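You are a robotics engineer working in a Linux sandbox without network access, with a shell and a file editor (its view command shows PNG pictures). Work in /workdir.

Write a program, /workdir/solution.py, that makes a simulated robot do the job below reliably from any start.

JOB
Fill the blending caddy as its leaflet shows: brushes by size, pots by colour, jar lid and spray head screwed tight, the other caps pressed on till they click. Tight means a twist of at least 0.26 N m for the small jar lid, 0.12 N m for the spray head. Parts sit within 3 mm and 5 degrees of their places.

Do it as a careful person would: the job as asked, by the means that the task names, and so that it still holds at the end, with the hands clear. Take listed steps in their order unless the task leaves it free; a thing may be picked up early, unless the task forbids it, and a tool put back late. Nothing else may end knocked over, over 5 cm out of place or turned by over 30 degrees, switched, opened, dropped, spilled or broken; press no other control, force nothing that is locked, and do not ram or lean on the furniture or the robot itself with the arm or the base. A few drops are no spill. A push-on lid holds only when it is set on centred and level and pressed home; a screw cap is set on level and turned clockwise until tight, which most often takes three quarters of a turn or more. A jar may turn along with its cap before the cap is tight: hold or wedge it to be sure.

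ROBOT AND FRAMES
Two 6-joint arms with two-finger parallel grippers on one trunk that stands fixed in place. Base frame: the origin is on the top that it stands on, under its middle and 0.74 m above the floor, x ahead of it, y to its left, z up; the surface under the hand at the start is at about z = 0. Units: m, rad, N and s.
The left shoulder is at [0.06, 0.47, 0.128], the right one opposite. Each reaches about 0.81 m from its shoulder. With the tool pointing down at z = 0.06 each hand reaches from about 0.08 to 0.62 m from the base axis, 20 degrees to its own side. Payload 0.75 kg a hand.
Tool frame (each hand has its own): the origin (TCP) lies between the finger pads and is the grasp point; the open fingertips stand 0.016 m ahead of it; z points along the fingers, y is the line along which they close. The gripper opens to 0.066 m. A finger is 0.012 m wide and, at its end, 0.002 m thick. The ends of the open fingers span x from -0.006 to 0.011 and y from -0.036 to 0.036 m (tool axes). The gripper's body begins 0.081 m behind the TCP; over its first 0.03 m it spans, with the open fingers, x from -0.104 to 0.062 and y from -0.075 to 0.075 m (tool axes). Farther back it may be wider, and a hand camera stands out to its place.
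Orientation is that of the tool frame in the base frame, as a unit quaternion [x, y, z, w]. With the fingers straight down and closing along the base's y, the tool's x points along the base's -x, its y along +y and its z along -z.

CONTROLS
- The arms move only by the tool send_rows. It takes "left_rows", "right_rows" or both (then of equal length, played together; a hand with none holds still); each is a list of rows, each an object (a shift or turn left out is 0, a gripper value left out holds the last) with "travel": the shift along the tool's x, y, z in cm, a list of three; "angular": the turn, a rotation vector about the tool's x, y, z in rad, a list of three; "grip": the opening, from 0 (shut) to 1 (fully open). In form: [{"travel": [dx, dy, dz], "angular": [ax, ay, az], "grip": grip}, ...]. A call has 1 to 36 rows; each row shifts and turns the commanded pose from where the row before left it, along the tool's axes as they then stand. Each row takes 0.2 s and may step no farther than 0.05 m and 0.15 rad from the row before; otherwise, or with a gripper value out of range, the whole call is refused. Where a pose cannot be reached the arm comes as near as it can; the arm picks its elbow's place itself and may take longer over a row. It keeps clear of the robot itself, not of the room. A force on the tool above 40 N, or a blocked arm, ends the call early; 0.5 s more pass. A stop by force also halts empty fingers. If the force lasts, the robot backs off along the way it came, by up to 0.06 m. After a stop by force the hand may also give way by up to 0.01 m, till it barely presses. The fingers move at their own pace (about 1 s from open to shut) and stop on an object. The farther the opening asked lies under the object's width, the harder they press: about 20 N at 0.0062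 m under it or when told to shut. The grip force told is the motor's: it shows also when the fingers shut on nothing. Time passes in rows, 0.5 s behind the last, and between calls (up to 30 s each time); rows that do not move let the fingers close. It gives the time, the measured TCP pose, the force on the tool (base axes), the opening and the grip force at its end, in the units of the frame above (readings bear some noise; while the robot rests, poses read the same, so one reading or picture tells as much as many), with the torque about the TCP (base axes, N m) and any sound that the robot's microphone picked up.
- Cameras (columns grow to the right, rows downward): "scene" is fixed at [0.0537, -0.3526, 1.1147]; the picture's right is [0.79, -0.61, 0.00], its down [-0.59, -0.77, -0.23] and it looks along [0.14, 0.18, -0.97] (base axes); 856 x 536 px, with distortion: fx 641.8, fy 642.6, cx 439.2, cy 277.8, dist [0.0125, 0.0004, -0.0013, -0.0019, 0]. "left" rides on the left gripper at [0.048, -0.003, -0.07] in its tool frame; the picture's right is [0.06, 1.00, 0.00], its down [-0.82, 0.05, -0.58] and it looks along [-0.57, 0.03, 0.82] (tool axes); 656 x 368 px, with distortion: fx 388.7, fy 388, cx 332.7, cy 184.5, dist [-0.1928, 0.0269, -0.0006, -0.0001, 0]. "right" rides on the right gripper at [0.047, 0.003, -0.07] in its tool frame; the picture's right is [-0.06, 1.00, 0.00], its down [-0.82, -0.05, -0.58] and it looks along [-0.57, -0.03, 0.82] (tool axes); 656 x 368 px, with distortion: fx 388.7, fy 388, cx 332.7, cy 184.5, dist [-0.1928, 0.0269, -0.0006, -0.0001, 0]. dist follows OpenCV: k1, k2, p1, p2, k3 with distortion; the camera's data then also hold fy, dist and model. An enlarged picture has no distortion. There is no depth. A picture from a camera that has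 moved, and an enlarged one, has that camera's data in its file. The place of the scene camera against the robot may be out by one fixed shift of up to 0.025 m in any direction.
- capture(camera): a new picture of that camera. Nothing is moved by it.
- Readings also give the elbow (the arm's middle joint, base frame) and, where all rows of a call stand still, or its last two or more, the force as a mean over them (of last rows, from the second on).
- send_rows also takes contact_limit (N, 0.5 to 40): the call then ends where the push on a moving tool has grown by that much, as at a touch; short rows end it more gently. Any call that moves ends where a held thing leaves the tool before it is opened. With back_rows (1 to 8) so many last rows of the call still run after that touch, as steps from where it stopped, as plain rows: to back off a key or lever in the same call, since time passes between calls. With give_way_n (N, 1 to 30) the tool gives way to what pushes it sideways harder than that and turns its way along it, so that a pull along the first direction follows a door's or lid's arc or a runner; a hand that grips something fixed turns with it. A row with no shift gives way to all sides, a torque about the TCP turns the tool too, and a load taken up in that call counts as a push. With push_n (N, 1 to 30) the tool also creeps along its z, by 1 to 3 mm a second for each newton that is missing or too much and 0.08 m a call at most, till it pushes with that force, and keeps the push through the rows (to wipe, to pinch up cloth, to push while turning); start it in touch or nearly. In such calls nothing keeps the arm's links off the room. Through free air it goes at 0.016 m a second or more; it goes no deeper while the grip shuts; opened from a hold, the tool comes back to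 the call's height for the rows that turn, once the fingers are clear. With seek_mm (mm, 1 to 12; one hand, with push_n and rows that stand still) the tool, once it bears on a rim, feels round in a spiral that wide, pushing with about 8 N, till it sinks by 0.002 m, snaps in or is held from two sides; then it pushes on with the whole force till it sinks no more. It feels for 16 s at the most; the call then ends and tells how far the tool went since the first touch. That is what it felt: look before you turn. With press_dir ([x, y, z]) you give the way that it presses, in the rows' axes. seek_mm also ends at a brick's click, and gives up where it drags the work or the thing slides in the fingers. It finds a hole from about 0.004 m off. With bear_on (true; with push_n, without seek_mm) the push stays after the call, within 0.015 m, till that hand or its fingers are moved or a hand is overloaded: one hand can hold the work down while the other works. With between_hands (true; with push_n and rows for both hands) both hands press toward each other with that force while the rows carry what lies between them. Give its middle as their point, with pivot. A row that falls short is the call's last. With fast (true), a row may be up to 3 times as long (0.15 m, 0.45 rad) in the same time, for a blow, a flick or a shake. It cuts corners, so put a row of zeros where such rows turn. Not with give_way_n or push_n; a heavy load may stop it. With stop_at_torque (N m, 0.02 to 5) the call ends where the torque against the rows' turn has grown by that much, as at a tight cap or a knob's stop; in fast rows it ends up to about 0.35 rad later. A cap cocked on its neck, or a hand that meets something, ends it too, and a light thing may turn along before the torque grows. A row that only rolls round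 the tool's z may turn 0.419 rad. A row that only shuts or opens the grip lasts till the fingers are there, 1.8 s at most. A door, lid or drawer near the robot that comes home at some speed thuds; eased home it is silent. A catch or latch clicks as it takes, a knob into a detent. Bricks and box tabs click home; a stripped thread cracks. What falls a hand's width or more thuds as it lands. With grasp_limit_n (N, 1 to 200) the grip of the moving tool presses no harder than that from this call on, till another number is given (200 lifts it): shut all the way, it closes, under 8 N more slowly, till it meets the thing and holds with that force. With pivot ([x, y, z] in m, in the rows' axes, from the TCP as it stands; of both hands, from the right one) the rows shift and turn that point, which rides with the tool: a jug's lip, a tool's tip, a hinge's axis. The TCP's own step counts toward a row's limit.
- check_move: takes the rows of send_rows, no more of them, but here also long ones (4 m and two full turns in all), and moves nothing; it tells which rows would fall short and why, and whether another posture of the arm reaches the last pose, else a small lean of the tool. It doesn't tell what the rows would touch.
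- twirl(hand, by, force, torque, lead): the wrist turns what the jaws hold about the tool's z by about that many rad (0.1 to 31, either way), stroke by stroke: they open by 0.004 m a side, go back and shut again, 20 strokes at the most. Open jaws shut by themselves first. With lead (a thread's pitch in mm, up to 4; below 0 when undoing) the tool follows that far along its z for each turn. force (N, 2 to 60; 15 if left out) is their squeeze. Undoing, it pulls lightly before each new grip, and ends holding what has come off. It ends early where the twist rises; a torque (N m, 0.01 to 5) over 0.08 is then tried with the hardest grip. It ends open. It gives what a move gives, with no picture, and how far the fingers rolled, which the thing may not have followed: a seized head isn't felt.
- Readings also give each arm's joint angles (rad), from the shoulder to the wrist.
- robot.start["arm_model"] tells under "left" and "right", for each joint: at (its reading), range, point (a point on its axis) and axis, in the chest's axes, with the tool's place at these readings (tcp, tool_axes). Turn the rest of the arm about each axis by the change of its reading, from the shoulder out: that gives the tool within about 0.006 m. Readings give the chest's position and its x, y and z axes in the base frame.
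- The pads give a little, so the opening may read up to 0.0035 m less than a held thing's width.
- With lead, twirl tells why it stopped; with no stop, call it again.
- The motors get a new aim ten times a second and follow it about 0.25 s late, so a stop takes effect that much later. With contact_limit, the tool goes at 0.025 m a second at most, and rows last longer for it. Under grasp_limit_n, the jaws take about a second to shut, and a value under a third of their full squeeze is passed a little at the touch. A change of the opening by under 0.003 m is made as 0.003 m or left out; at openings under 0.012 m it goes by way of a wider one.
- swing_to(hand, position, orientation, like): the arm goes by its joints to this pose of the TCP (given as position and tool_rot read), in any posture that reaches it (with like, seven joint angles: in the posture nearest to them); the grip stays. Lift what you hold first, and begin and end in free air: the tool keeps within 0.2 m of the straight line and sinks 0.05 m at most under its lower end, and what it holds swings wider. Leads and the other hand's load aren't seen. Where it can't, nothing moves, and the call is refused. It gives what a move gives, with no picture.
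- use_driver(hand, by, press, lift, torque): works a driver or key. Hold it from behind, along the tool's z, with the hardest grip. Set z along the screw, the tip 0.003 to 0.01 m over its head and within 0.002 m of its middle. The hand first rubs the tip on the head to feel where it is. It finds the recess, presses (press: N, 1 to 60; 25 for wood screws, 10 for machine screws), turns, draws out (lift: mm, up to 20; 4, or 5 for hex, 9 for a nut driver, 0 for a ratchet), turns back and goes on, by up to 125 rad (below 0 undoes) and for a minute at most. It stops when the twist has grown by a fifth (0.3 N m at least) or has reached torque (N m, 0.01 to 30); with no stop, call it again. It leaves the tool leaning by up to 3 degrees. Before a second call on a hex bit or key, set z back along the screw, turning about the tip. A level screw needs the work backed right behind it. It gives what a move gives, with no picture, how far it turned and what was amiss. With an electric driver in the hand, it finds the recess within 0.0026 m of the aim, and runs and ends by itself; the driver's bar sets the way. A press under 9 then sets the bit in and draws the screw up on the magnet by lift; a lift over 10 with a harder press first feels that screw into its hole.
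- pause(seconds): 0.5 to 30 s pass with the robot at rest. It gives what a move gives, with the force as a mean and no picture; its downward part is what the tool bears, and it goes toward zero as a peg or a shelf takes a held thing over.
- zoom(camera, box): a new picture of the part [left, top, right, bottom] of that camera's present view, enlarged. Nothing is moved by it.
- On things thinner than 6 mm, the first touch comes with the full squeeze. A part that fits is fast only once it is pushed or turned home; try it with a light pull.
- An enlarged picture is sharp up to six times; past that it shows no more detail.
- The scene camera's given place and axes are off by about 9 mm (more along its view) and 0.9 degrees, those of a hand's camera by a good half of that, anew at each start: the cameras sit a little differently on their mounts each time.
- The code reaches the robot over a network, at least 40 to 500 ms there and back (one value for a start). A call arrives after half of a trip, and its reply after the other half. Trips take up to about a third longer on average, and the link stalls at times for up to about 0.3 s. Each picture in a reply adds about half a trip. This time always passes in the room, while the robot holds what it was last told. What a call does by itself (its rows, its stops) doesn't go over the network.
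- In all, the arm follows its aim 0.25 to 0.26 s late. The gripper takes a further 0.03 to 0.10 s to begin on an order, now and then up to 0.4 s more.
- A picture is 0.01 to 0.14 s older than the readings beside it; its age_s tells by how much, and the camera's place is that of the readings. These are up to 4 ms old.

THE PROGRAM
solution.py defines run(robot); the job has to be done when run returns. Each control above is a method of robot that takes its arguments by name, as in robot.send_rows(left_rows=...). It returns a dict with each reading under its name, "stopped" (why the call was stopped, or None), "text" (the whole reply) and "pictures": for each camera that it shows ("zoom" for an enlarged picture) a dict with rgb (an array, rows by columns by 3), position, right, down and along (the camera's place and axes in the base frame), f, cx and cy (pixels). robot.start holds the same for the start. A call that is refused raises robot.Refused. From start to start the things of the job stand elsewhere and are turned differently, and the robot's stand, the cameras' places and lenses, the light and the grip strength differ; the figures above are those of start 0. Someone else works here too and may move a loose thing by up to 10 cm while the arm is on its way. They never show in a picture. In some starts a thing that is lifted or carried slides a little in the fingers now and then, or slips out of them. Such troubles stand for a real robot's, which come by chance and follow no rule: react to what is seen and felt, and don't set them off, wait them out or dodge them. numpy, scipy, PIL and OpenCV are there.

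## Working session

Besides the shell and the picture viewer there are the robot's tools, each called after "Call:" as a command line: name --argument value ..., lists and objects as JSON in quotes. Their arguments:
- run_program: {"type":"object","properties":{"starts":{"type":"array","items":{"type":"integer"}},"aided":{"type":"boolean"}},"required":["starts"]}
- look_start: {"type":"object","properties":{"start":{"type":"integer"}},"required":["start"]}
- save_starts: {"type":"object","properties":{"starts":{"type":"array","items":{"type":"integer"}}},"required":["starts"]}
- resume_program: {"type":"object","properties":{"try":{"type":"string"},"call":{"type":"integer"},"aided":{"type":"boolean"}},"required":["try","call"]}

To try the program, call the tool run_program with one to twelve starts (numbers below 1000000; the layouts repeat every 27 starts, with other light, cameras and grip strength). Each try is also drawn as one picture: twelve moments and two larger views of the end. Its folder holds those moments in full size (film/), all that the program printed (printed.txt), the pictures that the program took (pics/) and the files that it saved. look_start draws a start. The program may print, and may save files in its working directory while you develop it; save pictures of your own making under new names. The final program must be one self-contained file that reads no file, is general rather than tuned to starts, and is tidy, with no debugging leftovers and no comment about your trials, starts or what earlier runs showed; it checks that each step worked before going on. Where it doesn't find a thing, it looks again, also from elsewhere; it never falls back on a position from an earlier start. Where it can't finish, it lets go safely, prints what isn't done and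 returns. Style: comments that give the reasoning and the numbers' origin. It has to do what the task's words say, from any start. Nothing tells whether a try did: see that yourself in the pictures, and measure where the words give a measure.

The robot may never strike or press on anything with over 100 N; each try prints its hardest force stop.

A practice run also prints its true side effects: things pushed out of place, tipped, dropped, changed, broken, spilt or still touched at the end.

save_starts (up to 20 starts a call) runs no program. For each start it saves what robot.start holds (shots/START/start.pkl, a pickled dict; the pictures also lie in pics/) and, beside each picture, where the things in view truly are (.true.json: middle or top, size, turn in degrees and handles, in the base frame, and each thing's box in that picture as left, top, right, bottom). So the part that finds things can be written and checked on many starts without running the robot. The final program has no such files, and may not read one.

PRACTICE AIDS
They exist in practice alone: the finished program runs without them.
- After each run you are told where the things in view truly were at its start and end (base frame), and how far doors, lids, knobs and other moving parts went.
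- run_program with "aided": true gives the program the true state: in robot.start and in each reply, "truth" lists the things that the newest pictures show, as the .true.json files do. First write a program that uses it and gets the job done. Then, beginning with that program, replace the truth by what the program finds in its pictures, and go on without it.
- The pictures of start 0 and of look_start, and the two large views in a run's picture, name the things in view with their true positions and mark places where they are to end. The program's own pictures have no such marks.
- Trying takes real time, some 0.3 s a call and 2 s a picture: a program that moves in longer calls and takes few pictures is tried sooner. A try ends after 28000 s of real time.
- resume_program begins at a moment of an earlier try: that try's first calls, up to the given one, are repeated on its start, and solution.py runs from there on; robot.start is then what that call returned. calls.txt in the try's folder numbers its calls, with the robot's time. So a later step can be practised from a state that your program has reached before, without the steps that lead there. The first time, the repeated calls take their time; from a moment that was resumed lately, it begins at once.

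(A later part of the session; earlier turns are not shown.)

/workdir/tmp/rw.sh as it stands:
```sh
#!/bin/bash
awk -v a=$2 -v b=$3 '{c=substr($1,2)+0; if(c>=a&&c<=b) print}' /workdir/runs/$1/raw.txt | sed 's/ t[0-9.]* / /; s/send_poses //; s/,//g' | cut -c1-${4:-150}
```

```bash
cd /workdir && cat src/40_shapes.py
```

```text
# ------------------------------------------------------------------------------------------------
# The caddy and its parts. Sizes were measured in close pictures and are given in millimetres.
# ------------------------------------------------------------------------------------------------

def ring_edge(centre, radius, sense=0, spacing=4 * MM):
    around = circle(max(14, int(2 * np.pi * radius / spacing)))
    return np.asarray(centre) + radius * around, np.cross(Z, around), sense


def straight_edge(start, end, spacing=4 * MM):
    start, end = np.asarray(start, float), np.asarray(end, float)
    count = max(2, int(length(end - start) / spacing))
    return start + (np.arange(count)[:, None] + 0.5) / count * (end - start), unit(end - start), 0


def frame_edges(half_x, half_y, z, spacing):
    corners = np.array([[-1, -1, 1], [1, -1, 1], [1, 1, 1], [-1, 1, 1]]) * [half_x, half_y, z]
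    return [straight_edge(a, b, spacing) for a, b in zip(corners, np.roll(corners, 1, 0))]


def end_patch(radius, z, facing=1):
    """Points on a round end, with the way they face. Patches are where a part's colours are read."""
    points = np.vstack([z * Z + scale * radius * circle(6) for scale in (0.3, 0.7)])
    return points, facing * Z + 0 * points


class Solid:
    """A box, or a cylinder along its z, by the pose of its middle and its half sizes."""

    def __init__(self, pose, half, cylinder=False):
        self.pose, self.half, self.cylinder = pose, np.array(half, float), cylinder
        base = circle(12) if cylinder else grid([-1, 1], [-1, 1], [0])
        self.corners = moved(pose, np.vstack([base + Z, base - Z]) * self.half)
        self.low, self.high = self.corners.min(0), self.corners.max(0)

    def distance(self, points):
        local = abs((points - self.pose[:3, 3]) @ self.pose[:3, :3])
        if self.cylinder:
            local = np.stack([length(local[..., :2]), local[..., 2]], -1)
        beyond = local - self.half[-local.shape[-1]:]
        return length(np.maximum(beyond, 0)) + np.minimum(beyond.max(-1), 0)

    def crosses(self, ends):
        """Whether it is in the way of straight lines between two sets of ends, with 0.5 mm to spare."""
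        start, end = (ends - self.pose[:3, 3]) @ self.pose[:3, :3] / (self.half + 0.5 * MM)
        way = end - start + 1e-9
        # Along each of its axes, a line is within it for a stretch: the middle and half length of that.
        middle, half = -start / way, 1 / abs(way)
        if self.cylinder:
            across = np.sum(way[..., :2] ** 2, -1, keepdims=True)
            middle[..., :2] = -np.sum(start[..., :2] * way[..., :2], -1, keepdims=True) / across
            miss = length((start + middle * way)[..., :2])[..., None]
            half[..., :2] = np.sqrt(np.maximum(1 - miss ** 2, 0) / across)
        return np.maximum((middle - half).max(-1), 0) < np.minimum((middle + half).min(-1), 1)

    def at(self, pose):
        return Solid(pose @ self.pose, self.half, self.cylinder)

    def balls(self):
        """Balls (x, y, z, radius) at most 16 mm apart that stand for it when it is carried."""
        xs, ys, zs = (np.linspace(-half, half, int(half / 0.008) + 2) for half in self.half)
        points = np.vstack([circle(10) * self.half + z * Z for z in zs]) if self.cylinder else grid(xs, ys, zs)
        return np.c_[moved(self.pose, points), np.full(len(points), 0.5 * MM)]


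def box(pose, low, high):
    low, high = np.array(low, float), np.array(high, float)
    return Solid(pose @ shift((low + high) / 2), (high - low) / 2)


def rod(start, end, radius):
    start, end = np.array(start, float), np.array(end, float)
    return Solid(shift((start + end) / 2) @ swing(Z, end - start + 1e-9), [radius, radius, length(end - start) / 2], True)


PAD = np.array([2.5, 0, 11]) * MM    # where the fingers bear on a part, in the tool frame


def holds(heights, leans, rolls=(0,)):
    """Tool poses that pinch a part on its z axis at a height, leaning away from that axis (deg).

    With a negative lean the camera is on the upper side of the hand.
    """
    height, lean, roll = grid(heights, leans, rolls).T
    return turn(2, roll * DEG) @ shift(height[:, None] * MM * Z) @ turn(1, np.pi - lean * DEG) @ shift(-PAD)


def rim_holds(leans):
    """The same for flat parts: the lowest corner of the fingertips stays 2.5 mm above their foot."""
    return np.vstack([holds([2.5 + 5 * np.cos(lean * DEG) + 6.5 * abs(np.sin(lean * DEG))], [lean]) for lean in leans])


def yaws(step, full=360):
    return turn(2, np.arange(0, full, step) * DEG)


class Turned:
    """A round part along its z.

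    outline lists radius and height from the bottom up, and for a flattened part its half thickness
    along y. rings are the circles that show on it, or in it through a mouth of some radius. grips
    lists its kinds of holds: tool poses, and its width there. Its colour shows between the heights tinted, or else on its top.
    """

    spins = np.arange(24) * 15 * DEG    # turns about its z that change nothing
    rests = np.eye(4)[None]             # the poses in which it can be left on the table
    attitudes = rests                   # and those in which it is looked for
    doubles = rests                     # moves after which its edges look much the same
    slack = 0.3 * MM                    # how much its radius may seem to be off
    graze = 0.15                        # seen at less of a slant, the rings on its wall run together

    def __init__(self, outline, rings, grips, spacing=2, mouth=0, tinted=None):
        self.outline = np.array([(*row, row[0])[:3] for row in outline]) * MM
        self.rings, self.spacing = np.array(rings) * MM, spacing * MM
        self.holds, self.mouth = [(poses, width * MM) for poses, width in grips], mouth * MM
        self.radius, self.bottom, self.top = self.outline[:, 0].max(), self.outline[0, 1], self.outline[-1, 1]
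        self.reach = np.hypot(self.radius, (self.top - self.bottom) / 2)    # from its middle
        self.patches = [self.wall_patch(*tinted) if tinted else end_patch(self.radius, self.top)]
        self.bulk = [Solid(shift((a[1] + b[1]) / 2 * Z), [radius, thickness, (b[1] - a[1]) / 2], thickness == radius)
                     for a, b in zip(self.outline, self.outline[1:]) if b[1] > a[1]
                     for radius, _, thickness in [np.maximum(a, b)]]

    def section(self, z):
        """Half width and half thickness at a height."""
        return np.stack([np.interp(z, self.outline[:, 1], self.outline[:, axis]) for axis in (0, 2)], -1)

    def wall_patch(self, low, high):
        heights = np.linspace(low, high, 6).repeat(12) * MM
        facing = np.tile(circle(12), (6, 1))
        return np.c_[(self.section(heights) - 0.4 * MM) * facing[:, :2], heights], facing

    def hides(self, points, eye, slants):
        """Whether the body lies between points and the eye, or within some slant of that line."""
        steps = np.geomspace(MM, 0.08, 24)[:, None]
        rays = points[:, None] + steps * unit(eye - points)[:, None]
        grown = np.minimum(slants[:, None, None] * steps, 1.5 * MM) - 0.15 * MM
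        inside = length(rays[..., :2] / (self.section(rays[..., 2]) + grown)) < 1
        hidden = np.any(inside & (rays[..., 2] > self.bottom) & (rays[..., 2] < self.top), 1)
        if self.mouth and eye[2] > self.top:
            exits = points + (eye - points) * (self.top - points[:, 2:]) / (eye[2] - points[:, 2:])
            inner = length(points[:, :2]) < self.section(points[:, 2])[:, 0] - 0.7 * MM
            hidden &= ~(inner & (length(exits[:, :2]) < self.mouth))
        return hidden

    def pieces(self, eye):
        pieces = []
        for radius, z in self.rings:
            points, along, sense = ring_edge(z * Z, radius, 0, self.spacing)
            flatten = [1, self.section(z)[1] / self.section(z)[0], 1]
            pieces.append((points * flatten, unit(along * flatten), sense))
        for (r0, z0, t0), (r1, z1, t1) in zip(self.outline, self.outline[1:]):
            # A cone's outline runs where its surface is edge-on to the eye.
            seen = eye[:2] * [1, (r0 + r1) / (t0 + t1)]
            cosine = (r0 + (r1 - r0) / (z1 - z0 + 1e-9) * (eye[2] - z0)) / (length(seen) + 1e-9)
            if z1 - z0 > 2 * MM and abs(cosine) < 0.97:
                for angle in heading(seen) + np.array([-1, 1]) * np.arccos(cosine):
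                    out = np.array([np.cos(angle), np.sin(angle), 1])
                    pieces.append(straight_edge(out * [r0, t0, z0], out * [r1, t1, z1], self.spacing))
        return pieces

    def edges(self, eye):
        edges = Edges(self.pieces(eye))
        return edges.only(~self.hides(edges.points, eye, self.graze * (edges.group < len(self.rings))))


class Brush(Turned):
    """From the tip of the handle up to the bristles, with its flat along x."""

    spins, graze = np.array([0, np.pi]), 0
    rests = Turned.rests[:0]    # flat on the table it is too low for the fingers

    def __init__(self, handle, neck, head, long):
        outline = [(2, 0), (3, 3), (handle, 57), (handle, 110), (neck, 152, min(neck, 0.85 * handle)),
                   (0.96 * head, 173, 3.5), (0.96 * head, 188, 3), (head, long, 1.5)]
        # Held on the round part of the handle, between the two rails of its rack.
        grips = holds([112], [-75, -65, -55, 55, 65, 75], np.arange(0, 180, 10))
        super().__init__(outline, [(2, 0), (3, 3), (neck, 152), (0.96 * head, 188), (head, long)], [(grips, 2 * handle)], 3,
                         tinted=(40, 140))
        self.patches.append(self.wall_patch(190, long - 2))
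        self.doubles = np.vstack([shift(np.arange(-45, 46, 3)[:, None] * MM * Z) @ about(self.top / 2 * Z, turn(1, flip))
                                  for flip in (0, np.pi)])
        # On the rack its middle is 19.5 mm up, and the bristles are 1.5 degrees down.
        self.attitudes = yaws(2) @ shift(19.5 * MM * Z) @ turn(1, 91.5 * DEG) @ turn(2, 90 * DEG) @ shift(-self.top / 2 * Z)


class Capped(Turned):
    """A vessel with its screw cap on at a height, held by the cap."""

    def __init__(self, vessel, cap, height):
        lower = [row for row in vessel.outline / MM if row[1] < height]
        upper = [row + height * Y for row in cap.outline / MM if row[1] >= 0]
        upper = upper[np.argmax([row[0] for row in upper]):]
        rings = [ring for ring in vessel.rings / MM if ring[1] < height]
        rings += [ring + [0, height] for ring in cap.rings / MM if ring[1] >= 0]
        super().__init__(lower + [[lower[-1][0], height]] + upper, rings,
                         [(shift(height * MM * Z) @ poses, width / MM) for poses, width in cap.holds[:1]])
        self.height, self.foot = height * MM, 2 * vessel.radius
        self.patches = [(points + self.height * Z, facing) for points, facing in cap.patches] + vessel.patches


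class Squeezed:
    """A thin-walled part as it looks between the fingers: narrower along its y by a factor."""

    def __init__(self, shape, factor):
        self.shape, self.scale = shape, np.array([1, factor, 1])
        self.bottom, self.top, self.slack = shape.bottom, shape.top, shape.slack

    def edges(self, eye):
        edges = self.shape.edges(eye / self.scale)
        edges.points, edges.along = edges.points * self.scale, unit(edges.along * self.scale)
        return edges


class Caddy:
    """The caddy's frame lies under its middle: x along the rows, y from the pots to the brushes."""

    TOP, FLOOR, slack = 25.6 * MM, 12 * MM, 0
    HALF = np.array([145, 97, 12.8]) * MM
    # x, y and radius of each part's hole, as the leaflet assigns them
    HOLES = {name: np.array(hole) * MM for name, hole in {
        'white pot': (-99, -65, 20), 'teal pot': (-33, -65, 20),
        'blue pot': (33, -65, 20), 'purple pot': (99, -65, 20),
        'bottle': (-90, 3, 19), 'jar': (0, 3, 25), 'cup': (90, 3, 25),
        'white brush': (-95, 75, 5.7), 'green brush': (-57, 75, 5.7), 'blue brush': (-15, 75, 5.7),
        'red brush': (34, 75, 5.7), 'black brush': (90, 75, 5.7)}.items()}
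    POSTS = np.array([[-128, 75, 0], [128, 75, 0]]) * MM
    SHOULDER, PIN_TOP = 74 * MM, 89.5 * MM

    def __init__(self):
        # A dark hole looks 0.33 mm smaller in radius than it is.
        pieces = [ring_edge([x, y, self.TOP], radius - 0.33 * MM, 1, 3 * MM) for x, y, radius in self.HOLES.values()]
        self.outline = Edges(pieces + frame_edges(*self.HALF[:2], self.TOP, 10 * MM))
        self.bulk = [Solid(shift(self.HALF * Z), self.HALF)] + [
            rod(post + low * Z, post + high * Z, radius) for post in self.POSTS
            for low, high, radius in ((self.TOP, self.SHOULDER, 8 * MM), (self.SHOULDER, self.PIN_TOP, 4 * MM))]

    def edges(self, eye):
        return self.outline


class Bridge:
    """Its frame lies under its middle, and on the caddy it is turned like the caddy's."""

    HALF = np.array([142, 17, 5]) * MM
    HOLES = np.array([(-128, 4.8), (-95, 6.2), (-57, 7.2), (-15, 8.2), (34, 9.2), (90, 10.2), (128, 4.8)]) * MM
    spins, bottom, top, radius, reach, slack = np.zeros(1), 0, 10 * MM, 143 * MM, 143 * MM, 0
    rests, attitudes, doubles = yaws(90), yaws(1.5), Turned.doubles
    patches = [(grid([-0.11, -0.035, 0.01, 0.06], [-0.01, 0.01], [top]), np.tile(Z, (8, 1)))]

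    def __init__(self):
        self.outline = Edges([ring_edge([x, 0, self.top], radius, 0, 2 * MM) for x, radius in self.HOLES]
                             + frame_edges(self.HALF[0], 16.8 * MM, self.top, 4 * MM))
        self.bulk = [Solid(shift(self.HALF * Z), self.HALF)]
        grips = rim_holds([0, -15, 15, -30, 30])
        grips = np.vstack([shift(x * MM * X) @ grips for x in (0, -20, 20, -40, 40, -55, 55)])
        self.holds = [(np.vstack([grips, turn(2, np.pi) @ grips]), 34 * MM)]

    def edges(self, eye):
        return self.outline


class Block:
    """The wooden stand that the spray head comes in. It stays where it is."""

    HALF = np.array([24.1, 24.1, 27.5]) * MM
    bottom, top, reach, slack = 0, 55 * MM, 40 * MM, 0
    attitudes, doubles = yaws(6, 90), Turned.doubles
    patches = [(grid([-0.018, 0.018], [-0.018, 0.018], [top]), np.tile(Z, (4, 1)))]

    def __init__(self):
        self.bulk = [Solid(shift(self.HALF * Z), self.HALF)]

    def edges(self, eye):
        pieces = frame_edges(*self.HALF[:2], self.top, 3 * MM) + [ring_edge(self.top * Z, 4.8 * MM, 1)]
        for side in turn(2, np.arange(4) * 90 * DEG):
            left, right = moved(side, self.HALF * [[1, -1, 0], [1, 1, 0]])
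            if eye @ side[:3, 0] > self.HALF[0]:
                pieces += [straight_edge(a, b, 3 * MM) for a, b in
                           ((left, right), (left, left + self.top * Z), (right, right + self.top * Z))]
        return Edges(pieces)


class Leaflet:
    """An A3 sheet on a wedge-shaped stand. Its frame lies at the middle of its lower edge, z up the sheet."""

    WIDTH, HEIGHT, LEAN, slack = 0.42, 0.3, 30 * DEG, 0

    def __init__(self):
        corners = np.array([[0, 1, 1], [0, 1, 0], [0, -1, 0], [0, -1, 1]]) * [0, self.WIDTH / 2, self.HEIGHT]
        self.outline = Edges([straight_edge(a, b, 8 * MM) for a, b in zip(corners, corners[1:])])
        self.bulk = [box(np.eye(4), [-3 * MM, -self.WIDTH / 2, -0.01], [0.17, self.WIDTH / 2, self.HEIGHT])]

    def edges(self, eye):
        return self.outline


UPRIGHT = [0, -10, 10, -20, 20, -30, 30, -40, 40]
ANY_WAY = UPRIGHT + [-50, 50, -60, 60, -70, 70, -80, 80]
ACROSS = [-90, 90, -100, 100, -110, 110, -120, 120, -130, 130]
CADDY, BRIDGE, BLOCK, LEAFLET = Caddy(), Bridge(), Block(), Leaflet()
POT = Turned([(19, 0), (19, 43.8)], [(19, 0), (19, 11.6), (19, 32.4), (19, 43.8), (17.65, 43.8)],
             [(holds([31], UPRIGHT), 38)], tinted=(16, 28))
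POT.patches.append(end_patch(17 * MM, POT.top))
POT_LID = Turned([(21.45, 0), (21.45, 11.3)], [(21.45, 0), (21.4, 11.3)], [(rim_holds(UPRIGHT[:7]), 43), (rim_holds(ANY_WAY[7:11]), 43)])
JAR_LID = Turned([(23.6, 0), (23.6, 12.8)], [(23.6, 0), (23.6, 12.8)], [(rim_holds(UPRIGHT[:7]), 47.2), (rim_holds(ANY_WAY[7:11]), 47.2)])
CUP = Turned([(23.5, 0), (28, 66)], [(23.5, 0), (22.2, 3), (28, 66), (26.5, 66)], [(holds([52], UPRIGHT), 54.5)],
             mouth=26.2, tinted=(20, 60))
JAR = Turned([(24, 0), (24, 43), (21, 49.5), (21, 62)], [(24, 0), (22.4, 2), (24, 18.3), (24, 40.3), (21, 62), (19.6, 62)],
             [(holds([35], UPRIGHT), 48)], mouth=19.3, tinted=(5, 42))
BOTTLE = Turned([(18, 0), (18, 48.3), (10.1, 58), (10.1, 73.7)], [(18, 0), (16.9, 2), (18, 48.3), (10.1, 73.7), (8.9, 73.7)],
                [(holds([39], UPRIGHT), 36)], mouth=8.6, tinted=(10, 45))
# The spray head's frame lies at the lower rim of its collar, with the dip tube below it.
SPRAY_HEAD = Turned([(1.85, -48), (1.85, 0), (13.7, 0), (13.7, 19.7), (8.6, 19.7), (8.6, 31), (7.5, 31), (7.5, 47.8)],
                    [(1.85, -48), (13.7, 0), (13.7, 19.7), (8.6, 31), (7, 47.8)],
                    [(holds([11], ANY_WAY), 27.4), (holds([11], ACROSS), 27.4), (holds([41], ANY_WAY[9:] + ACROSS[:4]), 15),
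                     (holds([-36], ANY_WAY[-2:] + ACROSS), 3.7)], 1.5, tinted=(2, 45))
OVERCAP = Turned([(10.8, 0), (10.7, 32)], [(10.8, 0), (10.7, 32)],
                 [(holds([19], ANY_WAY), 21.5), (holds([16], ACROSS), 21.5)], 1.5, tinted=(4, 28))
VESSELS = POT, CUP, JAR, BOTTLE
CAPPED = {JAR_LID: Capped(JAR, JAR_LID, 53.4), SPRAY_HEAD: Capped(BOTTLE, SPRAY_HEAD, 57)}
# The spray head lies on the edges of its collar and its top, which tilts it by 13 degrees.
COMPASS = turn(2, np.arange(8) * 135 * DEG)
SPRAY_HEAD.rests = COMPASS @ shift(17.8 * MM * Z) @ turn(1, 103 * DEG)
SPRAY_HEAD.attitudes = yaws(6) @ SPRAY_HEAD.rests[0]
OVERCAP.rests = np.vstack([OVERCAP.rests, COMPASS @ shift([-16 * MM, 0, 11 * MM]) @ turn(1, 90 * DEG)])
OVERCAP.patches += [end_patch(9 * MM, 0, -1), end_patch(9 * MM, OVERCAP.top)]
OVERCAP.doubles = about(OVERCAP.top / 2 * Z, turn(0, [0, np.pi]))
OVERCAP.attitudes = np.vstack([OVERCAP.attitudes, yaws(8, 180) @ OVERCAP.rests[1]])
# Radius of the handle, half widths at the ferrule and at the bristles, and length.
BRUSHES = {'black': Brush(8.7, 13.1, 25.8, 225), 'red': Brush(7.8, 10, 20, 219.5), 'blue': Brush(6.8, 6.6, 12.8, 213.5),
           'green': Brush(5.9, 4.9, 9.7, 211.5), 'white': Brush(5.1, 4.3, 6.4, 209)}


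# The colours of each part's patches, as the logarithms of red, green and blue over those of the
# bare table. They are medians of many pictures, and vary by about 0.1 in brightness, 0.03 in hue.
BRISTLES = (-0.36, -0.68, -1.15)
COLOURS = {
    'block': [(0.04, -0.07, -0.22)], 'bridge': [(-0.71, -0.92, -1.03)], 'cup': [(-0.1, -0.2, -0.8)],
    'black brush': [(-1.48, -1.45, -1.32), BRISTLES], 'red brush': [(-0.35, -1.31, -1.23), BRISTLES],
    'blue brush': [(-1.43, -1.27, -0.51), BRISTLES], 'green brush': [(-1.23, -0.8, -0.92), BRISTLES],
    'white brush': [(-0.07, -0.06, 0.03), BRISTLES], 'jar': [(-0.14, -0.13, -0.08)], 'bottle': [(-0.62, -0.42, -0.08)],
    'jar lid': [(-1.25, -1.19, -0.99)], 'spray head': [(0.03, 0.04, 0.12)],
    'overcap': [(0.05, -0.38, -1.02), (-0.9, -1.6, -2.6), (-0.4, -0.85, -1.3)],
    'purple pot': [(-1.05, -1.35, -0.65), (-0.62, -1.01, -0.06)], 'blue pot': [(-1.5, -1.2, -0.38), (-1.12, -0.66, 0.21)],
    'teal pot': [(-1.2, -0.5, -0.4), (-0.73, 0.07, 0.18)], 'white pot': [(-0.3, -0.32, -0.29), (0.21, 0.25, 0.32)],
    'purple lid': [(-0.61, -0.89, -0.08)], 'blue lid': [(-0.79, -0.5, 0.25)],
    'teal lid': [(-0.75, -0.01, 0.13)], 'white lid': [(0.21, 0.23, 0.31)]}


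class Part:
    """A part and its seat in the caddy's frame. gates are the heights over the seat at which it
    has to pass into a hole or over a rim. Once in, it comes to rest no higher than rest."""

    def __init__(self, name, shape, place=(0, 0), height=0, gates=(), rest=3.5, vessel=None, tight=0, snaps=False):
        self.name, self.shape, self.colours = name, shape, np.array(COLOURS[name])
        self.seat = shift([place[0], place[1], height])
        self.gates, self.rest = np.array(gates) * MM, rest * MM
        self.vessel = vessel    # the name of what it still has to be screwed on
        self.tight = tight      # the twist that it still has to be given (N m)
        self.snaps = snaps      # whether it still has to click
        self.pose = None        # where it was last, unless it is in a hand
        self.lost = True        # whether it has to be looked for
        self.seated = False
        self.bar = 0.2          # the merit that a close look has to find for it to count as there
        self.touch_ups = 4      # how often it may still be taken again to be stood straighter

    def solids(self):
        return [] if self.pose is None else [solid.at(self.pose) for solid in self.shape.bulk]

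    def join(self, vessel):
        """Once its thread has taken, a cap and its vessel are one part."""
        self.name, self.shape, self.vessel = 'closed ' + vessel.name, CAPPED[self.shape], None
        self.colours = np.vstack([self.colours, vessel.colours])
        self.seat, self.gates, self.rest = vessel.seat, vessel.gates, vessel.rest


def leaflet_parts():
    """All parts, in the order of the leaflet's steps."""
    holes, floor = CADDY.HOLES, CADDY.FLOOR
    colours = ['purple', 'blue', 'teal', 'white']
    parts = [Part('bridge', BRIDGE, CADDY.POSTS.mean(0), CADDY.SHOULDER, [15.5])]
    parts += [Part(colour + ' brush', shape, holes[colour + ' brush'], floor, [72, 13.6], 7)
              for colour, shape in BRUSHES.items()]
    parts += [Part(name, shape, holes[name], floor, [13.6]) for name, shape in (('cup', CUP), ('jar', JAR), ('bottle', BOTTLE))]
    parts += [Part('jar lid', JAR_LID, holes['jar'], 65.4 * MM, [8.6], 5.5, 'jar', 0.26),
              Part('spray head', SPRAY_HEAD, holes['bottle'], 69 * MM, [65, 17], 6.5, 'bottle', 0.12),
              Part('overcap', OVERCAP, holes['bottle'], 90.6 * MM, [26, 11], 5.5, snaps=True)]
    parts += [Part(colour + ' pot', POT, holes[colour + ' pot'], floor, [13.6]) for colour in colours]
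    parts += [Part(colour + ' lid', POT_LID, holes[colour + ' pot'], 47.3 * MM, [8.7], 5.5, snaps=True) for colour in colours]
    return {part.name: part for part in parts}
```

```bash
cd /workdir && grep "fell short" runs/052*/log.txt | sed 's/runs\///; s/\/log.txt:/ /' | while read run c rest; do n=${c#c}; echo "$run $c $(echo $rest | cut -c1-90)"; bash tmp/rw.sh $run $((n-1)) $n 140; done
```

```text
052_start15 c1345 t2018 !!! A picture is left out: the right arm fell short by 0.017 m.
c1344 l at (340.0 479.0 340.4) miss (-0.0 -1.0 0.4) F [0.5 -0.6 -5.1] M [0.05 -0.08 -0.02] w 66.0 0.1 
c1345 r at (363.2 -237.3 304.8) miss (3.3 0.5 2.1) F [-8.8 -3.7 -6.0] M [-0.05 -0.17 0.0] w 66.0 0.0 
052_start16 c924 t1480 !!! Trouble: the left arm fell short by 0.017 m.
c923 l grip at (273.3 -112.3 84.0) miss (-0.5 0.4 -1.6) F [-0.6 -0.9 -5.4] M [-0.1 -0.11 0.07] w 57.4 0.0 
c924 l at (270.8 -116.7 85.3) miss (1.1 2.1 -0.3) F [-3.8 20.8 -2.0] M [-0.07 0.05 -0.15] w 57.4 0.0 
052_start16 c1052 t1724 !!! Trouble: the right arm fell short by 0.016 m.
c1051 r at (475.3 -79.3 253.3) miss (34.8 -40.0 125.7) F [1.9 0.3 5.4] M [-0.16 0.03 0.11] w 41.5 0.0 
c1052 r at (438.1 -42.0 129.0) miss (-2.4 -2.7 1.5) F [-0.1 0.4 2.6] M [-0.02 -0.1 0.03] w 41.5 0.1 
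052_start16 c1441 t2216 !!! Trouble: the right arm fell short by 0.017 m.
c1440 r at (363.5 118.0 78.9) miss (1.4 4.0 11.8) F [2.0 3.0 3.9] M [-0.1 0.12 0.01] w 56.8 0.0 
c1441 r at (362.8 116.0 65.7) miss (0.6 2.0 -1.4) F [3.7 6.5 2.9] M [-0.12 0.09 0.04] w 56.8 0.1 
052_start16 c1466 t2269 !!! Trouble: the right arm fell short by 0.018 m.
c1465 r grip at (380.7 133.6 17.4) miss (-0.7 0.0 -1.6) F [0.7 2.0 -0.1] M [-0.06 -0.02 -0.13] w 42.0 20.2 
c1466 r at (369.8 132.5 45.4) miss (1.0 -1.2 -7.0) F [2.7 5.1 -3.7] M [0.06 -0.06 0.13] w 42.0 19.5 
052_start18 c1146 t1758 !!! Trouble: the right arm fell short by 0.017 m.
c1146 r at (94.7 114.8 27.8) miss (2.7 3.3 -0.3) F [-1.8 -13.3 1.3] M [-0.14 -0.08 0.05] w 56.8 0.1 
052_start19 c1374 t2034 !!! Trouble: the right arm fell short by 0.016 m.
c1374 r at (329.2 -11.6 69.0) miss (3.0 4.0 -4.7) F [0.8 1.7 3.4] M [-0.07 -0.02 0.1] w 56.8 0.1 
052_start19 c1791 t2783 !!! A picture is left out: the left arm fell short by 0.021 m.
c1791 l at (551.2 211.6 265.4) miss (2.3 -2.1 -1.9) F [-16.6 5.7 -8.1] M [-0.05 -0.01 -0.1] w 65.9 0.0 
052_start21 c426 t734 !!! A picture is left out: the left arm fell short by 0.015 m.
c425 r at (341.8 -459.9 338.0) miss (1.8 0.1 -2.0) F [-6.2 -0.1 -6.3] M [0.03 -0.07 0.14] w 47.9 0.0 stops so far: 1 the hardest at 42 N
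c426 l at (183.6 -149.3 224.1) miss (-7.8 1.0 -1.0) F [-2.3 14.7 -4.3] M [0.14 -0.11 -0.09] w 66.0 0.0 stops so far: 1 the hardest at 42 N
052_start21 c743 t1238 !!! A picture is left out: the left arm fell short by 0.020 m.
c743 l at (282.7 -184.4 177.0) miss (1.6 -2.9 -3.3) F [-2.5 20.1 -2.2] M [-0.16 0.16 0.01] w 66.0 0.0 stops so far: 1 the hardest at 42 N
052_start21 c2207 t3734 !!! A picture is left out: the left arm fell short by 0.015 m.
c2207 l at (340.1 -83.7 262.4) miss (-3.9 0.7 -3.6) F [-8.1 13.9 -6.6] M [-0.08 0.0 -0.07] w 65.3 0.1 stops so far: 1 the hardest at 42 N
052_start21 c2272 t3888 !!! A picture is left out: the right arm fell short by 0.015 m.
c2272 r at (299.8 -549.4 303.5) miss (1.3 -1.3 -0.7) F [2.7 2.5 2.3] M [-0.01 0.04 -0.16] w 66.0 0.1 stops so far: 1 the hardest at 42 N
052_start22 c641 t1180 !!! A picture is left out: the left arm fell short by 0.017 m.
c641 l at (290.3 -147.6 260.6) miss (0.0 -1.6 0.9) F [-1.4 18.8 -4.3] M [-0.14 0.14 -0.03] w 66.0 0.0 
052_start24 c1217 t1662 !!! Trouble: the right arm fell short by 0.018 m.
c1217 r at (86.0 41.0 98.8) miss (-5.6 5.0 1.0) F [0.8 17.0 1.2] M [-0.07 0.05 0.09] w 52.5 0.0 
052_start24 c1453 t1993 !!! A picture is left out: the left arm fell short by 0.017 m.
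c1453 l at (332.0 -136.8 185.5) miss (6.3 -2.3 1.4) F [-8.3 13.6 -3.3] M [-0.08 -0.07 0.0] w 66.0 0.0 
```

```bash
cd /workdir && cat src/50_space.py
```

```text
# ------------------------------------------------------------------------------------------------
# Keeping clear of things
# ------------------------------------------------------------------------------------------------

def box_balls(low, high, pad):
    """Balls (x, y, z, radius) that stand for a box: large ones inside, small ones along its edges."""
    low, high = np.array(low), np.array(high)
    radius = (high - low).min() / 2
    inner = grid(*(np.linspace(a + radius, b - radius, int((b - a) / radius / 1.7 + 0.1)) for a, b in zip(low, high)))
    outer = grid(*(np.linspace(a, b, int((b - a) / 0.02) + 2) for a, b in zip(low, high)))
    outer = outer[np.sum((outer == low) | (outer == high), 1) >= 2]
    return np.vstack([np.c_[inner, np.full(len(inner), radius + pad)], np.c_[outer, np.full(len(outer), pad)]])


# The gripper in its tool frame, measured in pictures: slide rail, camera, motor, second camera.
GRIPPER_BODY = np.vstack([
    box_balls([-0.025, -0.075, -0.1], [0.042, 0.075, -0.073], 3 * MM),
    box_balls([0.03, -0.011, -0.092], [0.063, 0.011, -0.068], 3 * MM),
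    box_balls([-0.03, -0.03, -0.135], [0.03, 0.03, -0.1], 3 * MM),
    box_balls([-0.11, -0.024, -0.14], [-0.025, 0.024, -0.093], 4 * MM)])
WRIST_BALLS = np.array([[0, 0, z, 0.042] for z in (-0.15, -0.175, -0.2)])
FOREARM_BALLS = np.array([[0, 0, z, 0.042] for z in np.linspace(0, 0.27, 10)])
UPPER_ARM_BALLS = np.array([[0, 0, z, 0.05] for z in np.linspace(0.18, 0.3, 4)] + [[0.06, 0, 0.3, 0.055]])
FAR = 0.03    # more room than this is no better


def finger_balls(opening):
    balls = []
    for z in (0.016, 0.009, 0.001, -0.008, -0.018, -0.029, -0.041, -0.053, -0.065):
        low, high, inner, outer = finger_section(z, opening)
        pad = 0.3 * MM + 0.03 * (0.016 - z)
        balls += [[x, side * y, z, pad] for side in (-1, 1) for y in (inner, outer)
                  for x in np.linspace(low, high, 2 if z > -0.005 else 4)]
    return np.array(balls)


def arm_solids(arm):
    """An arm as an obstacle for the other one."""
    frames = arm.base @ link_frames(arm.angles)
    shoulder, elbow, wrist, tool = frames[1, :3, 3], frames[2, :3, 3], frames[4, :3, 3], frames[6]
    reach = arm.opening / 2
    return [rod(shoulder, elbow, 0.07), rod(elbow, wrist, 0.045), rod(wrist, spot(tool, -0.1 * Z), 0.045),
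            box(tool, [-0.025, -0.075, -0.1], [0.063, 0.075, -0.068]),
            box(tool, [-0.11, -0.024, -0.14], [0, 0.024, -0.093])] + [
        box(tool, [low, -reach - width, z - 0.021], [high, reach + width, z])
        for z in (0.016, -0.005, -0.026, -0.047)
        for low, high, _, width in [finger_section(z - 0.021, 0)]] + arm.cargo()


class Space:
    """The room that an arm has, with its fingers at some opening and perhaps a part in them.

    cargo are balls in the tool frame. upright is the direction in the tool frame that has to keep
    pointing up, for things that could spill.
    """

    def __init__(self, arm, solids, opening, cargo=np.zeros((0, 4)), upright=None):
        self.arm, self.solids, self.upright = arm, solids, upright
        self.hand = np.vstack([GRIPPER_BODY, cargo, finger_balls(opening), WRIST_BALLS])
        self.bulky = len(GRIPPER_BODY) + len(cargo)
        self.radii = np.r_[self.hand[:, 3], FOREARM_BALLS[:, 3], UPPER_ARM_BALLS[:, 3]]

    def room(self, angles, floor=True, allowed=0):
        """For each set of angles the least gap to any obstacle, over what is allowed for each;
        negative if it collides or is NaN.

        Without floor, the table only counts where it is hit: low grasps have to come close to it.
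        """
        flat = np.reshape(angles, (-1, 6))
        room = np.full(len(flat), -1.0)
        usable = np.flatnonzero(self.arm.in_range(flat))
        for some in np.split(usable, range(500, len(usable), 500)):
            room[some] = (self.gaps(flat[some], floor) - (allowed[some] if np.ndim(allowed) else allowed)).min(1)
        return room.reshape(np.shape(angles)[:-1])

    def gaps(self, angles, floor=True):
        """For each set of angles, the gaps to each solid, to the table and to the arm itself."""
        frames = self.arm.base @ link_frames(angles)
        balls = np.concatenate([moved(frames[:, 6], self.hand[:, :3]), moved(frames[:, 3], FOREARM_BALLS[:, :3]),
                                moved(frames[:, 1], UPPER_ARM_BALLS[:, :3])], 1)
        gaps = np.full((len(angles), len(self.solids) + 2), FAR)
        table = (balls[..., 2] - self.radii).min(1)
        gaps[:, -2] = np.where(floor | (table < 0), table, FAR)
        # The hand and its cargo against the arm's own forearm, a rod 0.03 m in radius.
        own = moved(inverse(frames[:, 3]) @ frames[:, 6], self.hand[:self.bulky, :3])
        own[..., 2] -= np.clip(own[..., 2], 0, FOREARM - 0.03)
        own = (length(own) - 0.03 - self.radii[:self.bulky]).min(1)
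        gaps[:, -1] = np.where(own < 0, own, FAR)
        low, high = (balls - self.radii[:, None]).min(1) - FAR, (balls + self.radii[:, None]).max(1) + FAR
        for index, solid in enumerate(self.solids):
            near = np.flatnonzero(np.all((high > solid.low) & (low < solid.high), 1))
            if len(near):
                reach = self.radii[:, None] + FAR
                which, ball = np.nonzero(np.all((balls[near] + reach > solid.low) & (balls[near] - reach < solid.high), 2))
                apart = np.full((len(near), len(self.radii)), FAR)
                apart[which, ball] = solid.distance(balls[near[which], ball]) - self.radii[ball]
                gaps[near, index] = apart.min(1)
        return gaps

    def levelled(self, path):
        """The nearest postures with the cargo upright."""
        if self.upright is None:
            return path
        tools = self.arm.tool_at(path)
        return self.arm.angles_for(about(tools[..., :3, 3], swing(tools[..., :3, :3] @ self.upright, Z)) @ tools)

    def route(self, start, goal, margin=0.012):
        """Legs of a way through free air. Near its two ends it needs no more room than they have."""
        if not self.arm.in_range(goal):
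            raise Trouble(f'the {self.arm.name} arm cannot reach there')
        # A joint may have come to rest a little beyond the range that is planned in.
        start = np.clip(start, JOINT_LOW + self.arm.offsets + 1.01 * JOINT_RESERVE, JOINT_HIGH + self.arm.offsets - 1.01 * JOINT_RESERVE)
        ends = np.array([start, goal])
        end_places, end_gaps = self.arm.tool_at(ends)[:, :3, 3], self.gaps(ends)
        # Only what an end all but touches may be passed closer than 3 mm.
        end_gaps = np.minimum(end_gaps, np.maximum(end_gaps.min(1, keepdims=True), 3 * MM))

        def leg(a, b):
            path = np.linspace(a, b, int(span(a, b) / 0.008) + 2)
            path[1:-1] = self.levelled(path[1:-1]) if len(path) > 2 else path[1:-1]
            if not abs(np.diff(path, axis=0)).max() < 0.25:
                return None
            away = length(self.arm.tool_at(path)[:, None, :3, 3] - end_places)
            needed = np.minimum(margin, (end_gaps - 1.5 * MM + 0.1 * away[..., None]).min(1))
            clear = all(self.room(path[::step], allowed=needed[::step]).min() >= 0 for step in (5, 1))
            return path if clear else None

        def straightened(stops):
            legs, at = [], 0
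            while at < len(stops) - 1:
                for to in range(len(stops) - 1, at, -1):
                    path = leg(stops[at], stops[to])
                    if path is not None:
                        break
                else:
                    return None
                legs.append(path)
                at = to
            return legs

        # Straight, or over the top: both ends raised to one height.
        for height in np.arange(end_places[:, 2].min(), 0.46, 0.04):
            lift = shift(np.maximum(height - end_places[:, 2:], 0) * Z)
            raised = self.arm.angles_for(lift @ self.arm.tool_at(ends))
            legs = straightened([start, *raised[self.room(raised) > margin], goal])
            if legs:
                return legs
        # Else two trees of random stops grow toward each other.
        rng = np.random.default_rng(0)
        trees = [[[start]], [[goal]]]
        for attempt in range(1500):
            mine, other = trees[attempt % 2], trees[1 - attempt % 2]
            stop = start + (goal - start) * rng.uniform(-0.1, 1.1, 6) + rng.normal(size=6) * rng.uniform(0.1, 0.9)
            branch = min(mine, key=lambda stops: span(stops[-1], stop))
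            stop = self.levelled(branch[-1] + (stop - branch[-1]) * min(1, 0.3 / span(branch[-1], stop)))
            if self.room(stop) < 0 or leg(branch[-1], stop) is None:
                continue
            mine.append(branch + [stop])
            meet = min(other, key=lambda stops: span(stops[-1], stop))
            if leg(stop, meet[-1]) is not None:
                stops = mine[-1] + meet[::-1]
                legs = straightened(stops[::-1] if attempt % 2 else stops)
                if legs:
                    return legs
        raise Trouble(f'no free way for the {self.arm.name} arm')
```

```bash
cd /workdir && sed -n '/^class Job/,$p' tmp/src_c10a/90_job.py | head -90; cat tmp/br2.py
```

```text
class Job(Fitter):

    def is_home(self, part):
        """Whether a part is done with and in its seat, as near as a picture tells (about 2 mm)."""
        off = inverse(self.seat_of(part)) @ part.pose
        facing = np.cos(heading(off[:3, 0]) - part.shape.spins).max()
        return (not part.tight and not part.snaps and length(off[:3, 3]) < 6 * MM
                and min(off[2, 2], facing) > np.cos(8 * DEG))

    def sight_seated(self, arm, part):
        """Look whether a part has stayed in its seat as the fingers left it."""
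        view = self.picture(arm)
        fit = Fit([view], part.shape, part.pose, [0.02, 0.02, 0.05, 2 * MM, 2 * MM, MM], (10, 6, 3, 2),
                  blockers=self.blockers(part))
        part.pose = fit.pose
        if merit_of(fit, [view], part) < 0.2 or not self.is_home(part):
            part.lost = True
            raise Trouble(f'the {part.name} is not seen in its seat')

    def install(self, part):
        if not self.is_home(part):
            arm = self.fetch(part)
            # What is taken in its seat isn't pulled out: a cap may be half fast, and a brush only needs turning.
            if not self.over_seat(part, arm.origin):
                self.lift(arm)
                self.carry(arm, self.seat_of(part))
            self.insert(arm, part.seat)
            if part.vessel:
                self.run_down(arm)
            if part.tight:
                self.tighten(arm)
            self.release(arm, self.seat_of(part))
            self.sight_seated(arm, part)
        part.seated = True

    def stage(self, part):
        """The brushes will stand 0.2 m high. What they would cut off is moved out beforehand."""
        with self.imagined(self.later(part)):
            late = self.best_take(part)
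        if len(part.shape.rests) and late < EASY and self.best_take(part) > late + 0.3:
            self.relay(part, *self.plan_relay(part))

    def recover(self):
        """After trouble, find out what the hands hold, and free them."""
        for arm in self.arms:
            if arm.hold is not None:
                arm.take_hold()
            if arm.held is not None and not arm.holds_its_width():
                part, pose = arm.held, arm.tool @ arm.grasp
                part.pose = pose if self.over_seat(part, pose) else shift(pose[:3, 3] * [1, 1, 0]) @ part.shape.attitudes[0]
                part.lost, arm.held = True, None
            if arm.held is None and arm.hold is not None:
                self.back_off(arm)
        for arm in self.arms:
            if arm.held is not None:
                with contextlib.suppress(Trouble):
                    self.lift(arm)
                self.park(self.other(arm))
                self.set_aside(arm)

    def attempt(self, step, part):
        """Try a step with a part, and tell whether it went without trouble."""
        try:
            if part.lost:
                self.search(part)
            step(part)
            return True
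        except (Trouble, self.robot.Refused) as trouble:
            print(f'Trouble: {trouble}.')
            self.free_hands()
            return False

    def free_hands(self):
        for _ in range(ATTEMPTS):
            try:
                return self.recover()
            except (Trouble, self.robot.Refused) as trouble:
                print(f'Trouble: {trouble}.')
        raise Trouble('the hands cannot be freed')

    def to_do(self):
        return [part for part in self.parts.values() if not part.seated]

    def prepare(self):
        self.calibrate()
        self.take_stock()
        for part in self.parts.values():
            if part.lost:
                self.search(part)

import sys; sys.argv[0] = 'x'
from evfit import *
rows = []
for run in sys.argv[1:]:
    d = f'/workdir/runs/{run}'; K = pickle.load(open(d + '/kept.pkl', 'rb')); log = open(d + '/log.txt').read().split('\n'); done = set()
    ws = sorted(glob.glob(d + '/w*.pkl'), key=lambda f: int(f.split('/w')[-1][:-4]))
    if not ws: continue
    w = undump(ws[0]); lean = h = None
    for l in log:
        m = re.search(r'take \w+ brush \w+ lean (\S+)', l)
        if m: lean = float(m[1])
        m = re.search(r'descend touch 77 -> (\S+)', l)
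        if m: h = float(m[1])
        m = re.match(r'c(\d+) .*seated (\w+ brush) .* off \((.*?)\) \((.*?)\) mid \((.*?)\) .*true \((.*?)\) tilt (\d+)', l)
        if not m or m[2] in done: continue
        done.add(m[2]); k = [k for k in K if k['held'] == m[2] and k['call'] < int(m[1])][-1]; arm = getattr(w, k['arm']); arm.readings = k['readings']
        tool = inverse(k['caddy']) @ arm.tool; f = unit(tool[:2, 2]); B = np.array([f, [-f[1], f[0]]])
        tip, mid, true = (np.array(m[i].split(), float)[:2] for i in (3, 5, 6))
        rows.append(np.r_[lean, h, B @ tip, B @ mid, B @ true, B @ (mid - tip) / 110 / DEG, int(m[7]), 'bwrg'.index(m[2][0]) + (m[2][:3] == 'blu') * 4, f[1], arm.name == 'left'])
r = np.array(rows); np.set_printoptions(precision=1, suppress=True, linewidth=150)
print('lean h tip mid true leanfs tilt kind fy left')
for lean in sorted(set(r[:, 0])):
    s = r[r[:, 0] == lean]; print(lean, len(s), s.mean(0)[1:11], '\n      sd', s.std(0)[1:11])
for kind in range(5):
    s = r[r[:, 11] == kind]; print('kind', kind, len(s), s.mean(0)[1:11])
print(r[r[:, 10] >= 2]); print('upright', r[r[:, 10] < 2].mean(0), r[r[:, 10] < 2].std(0))
```

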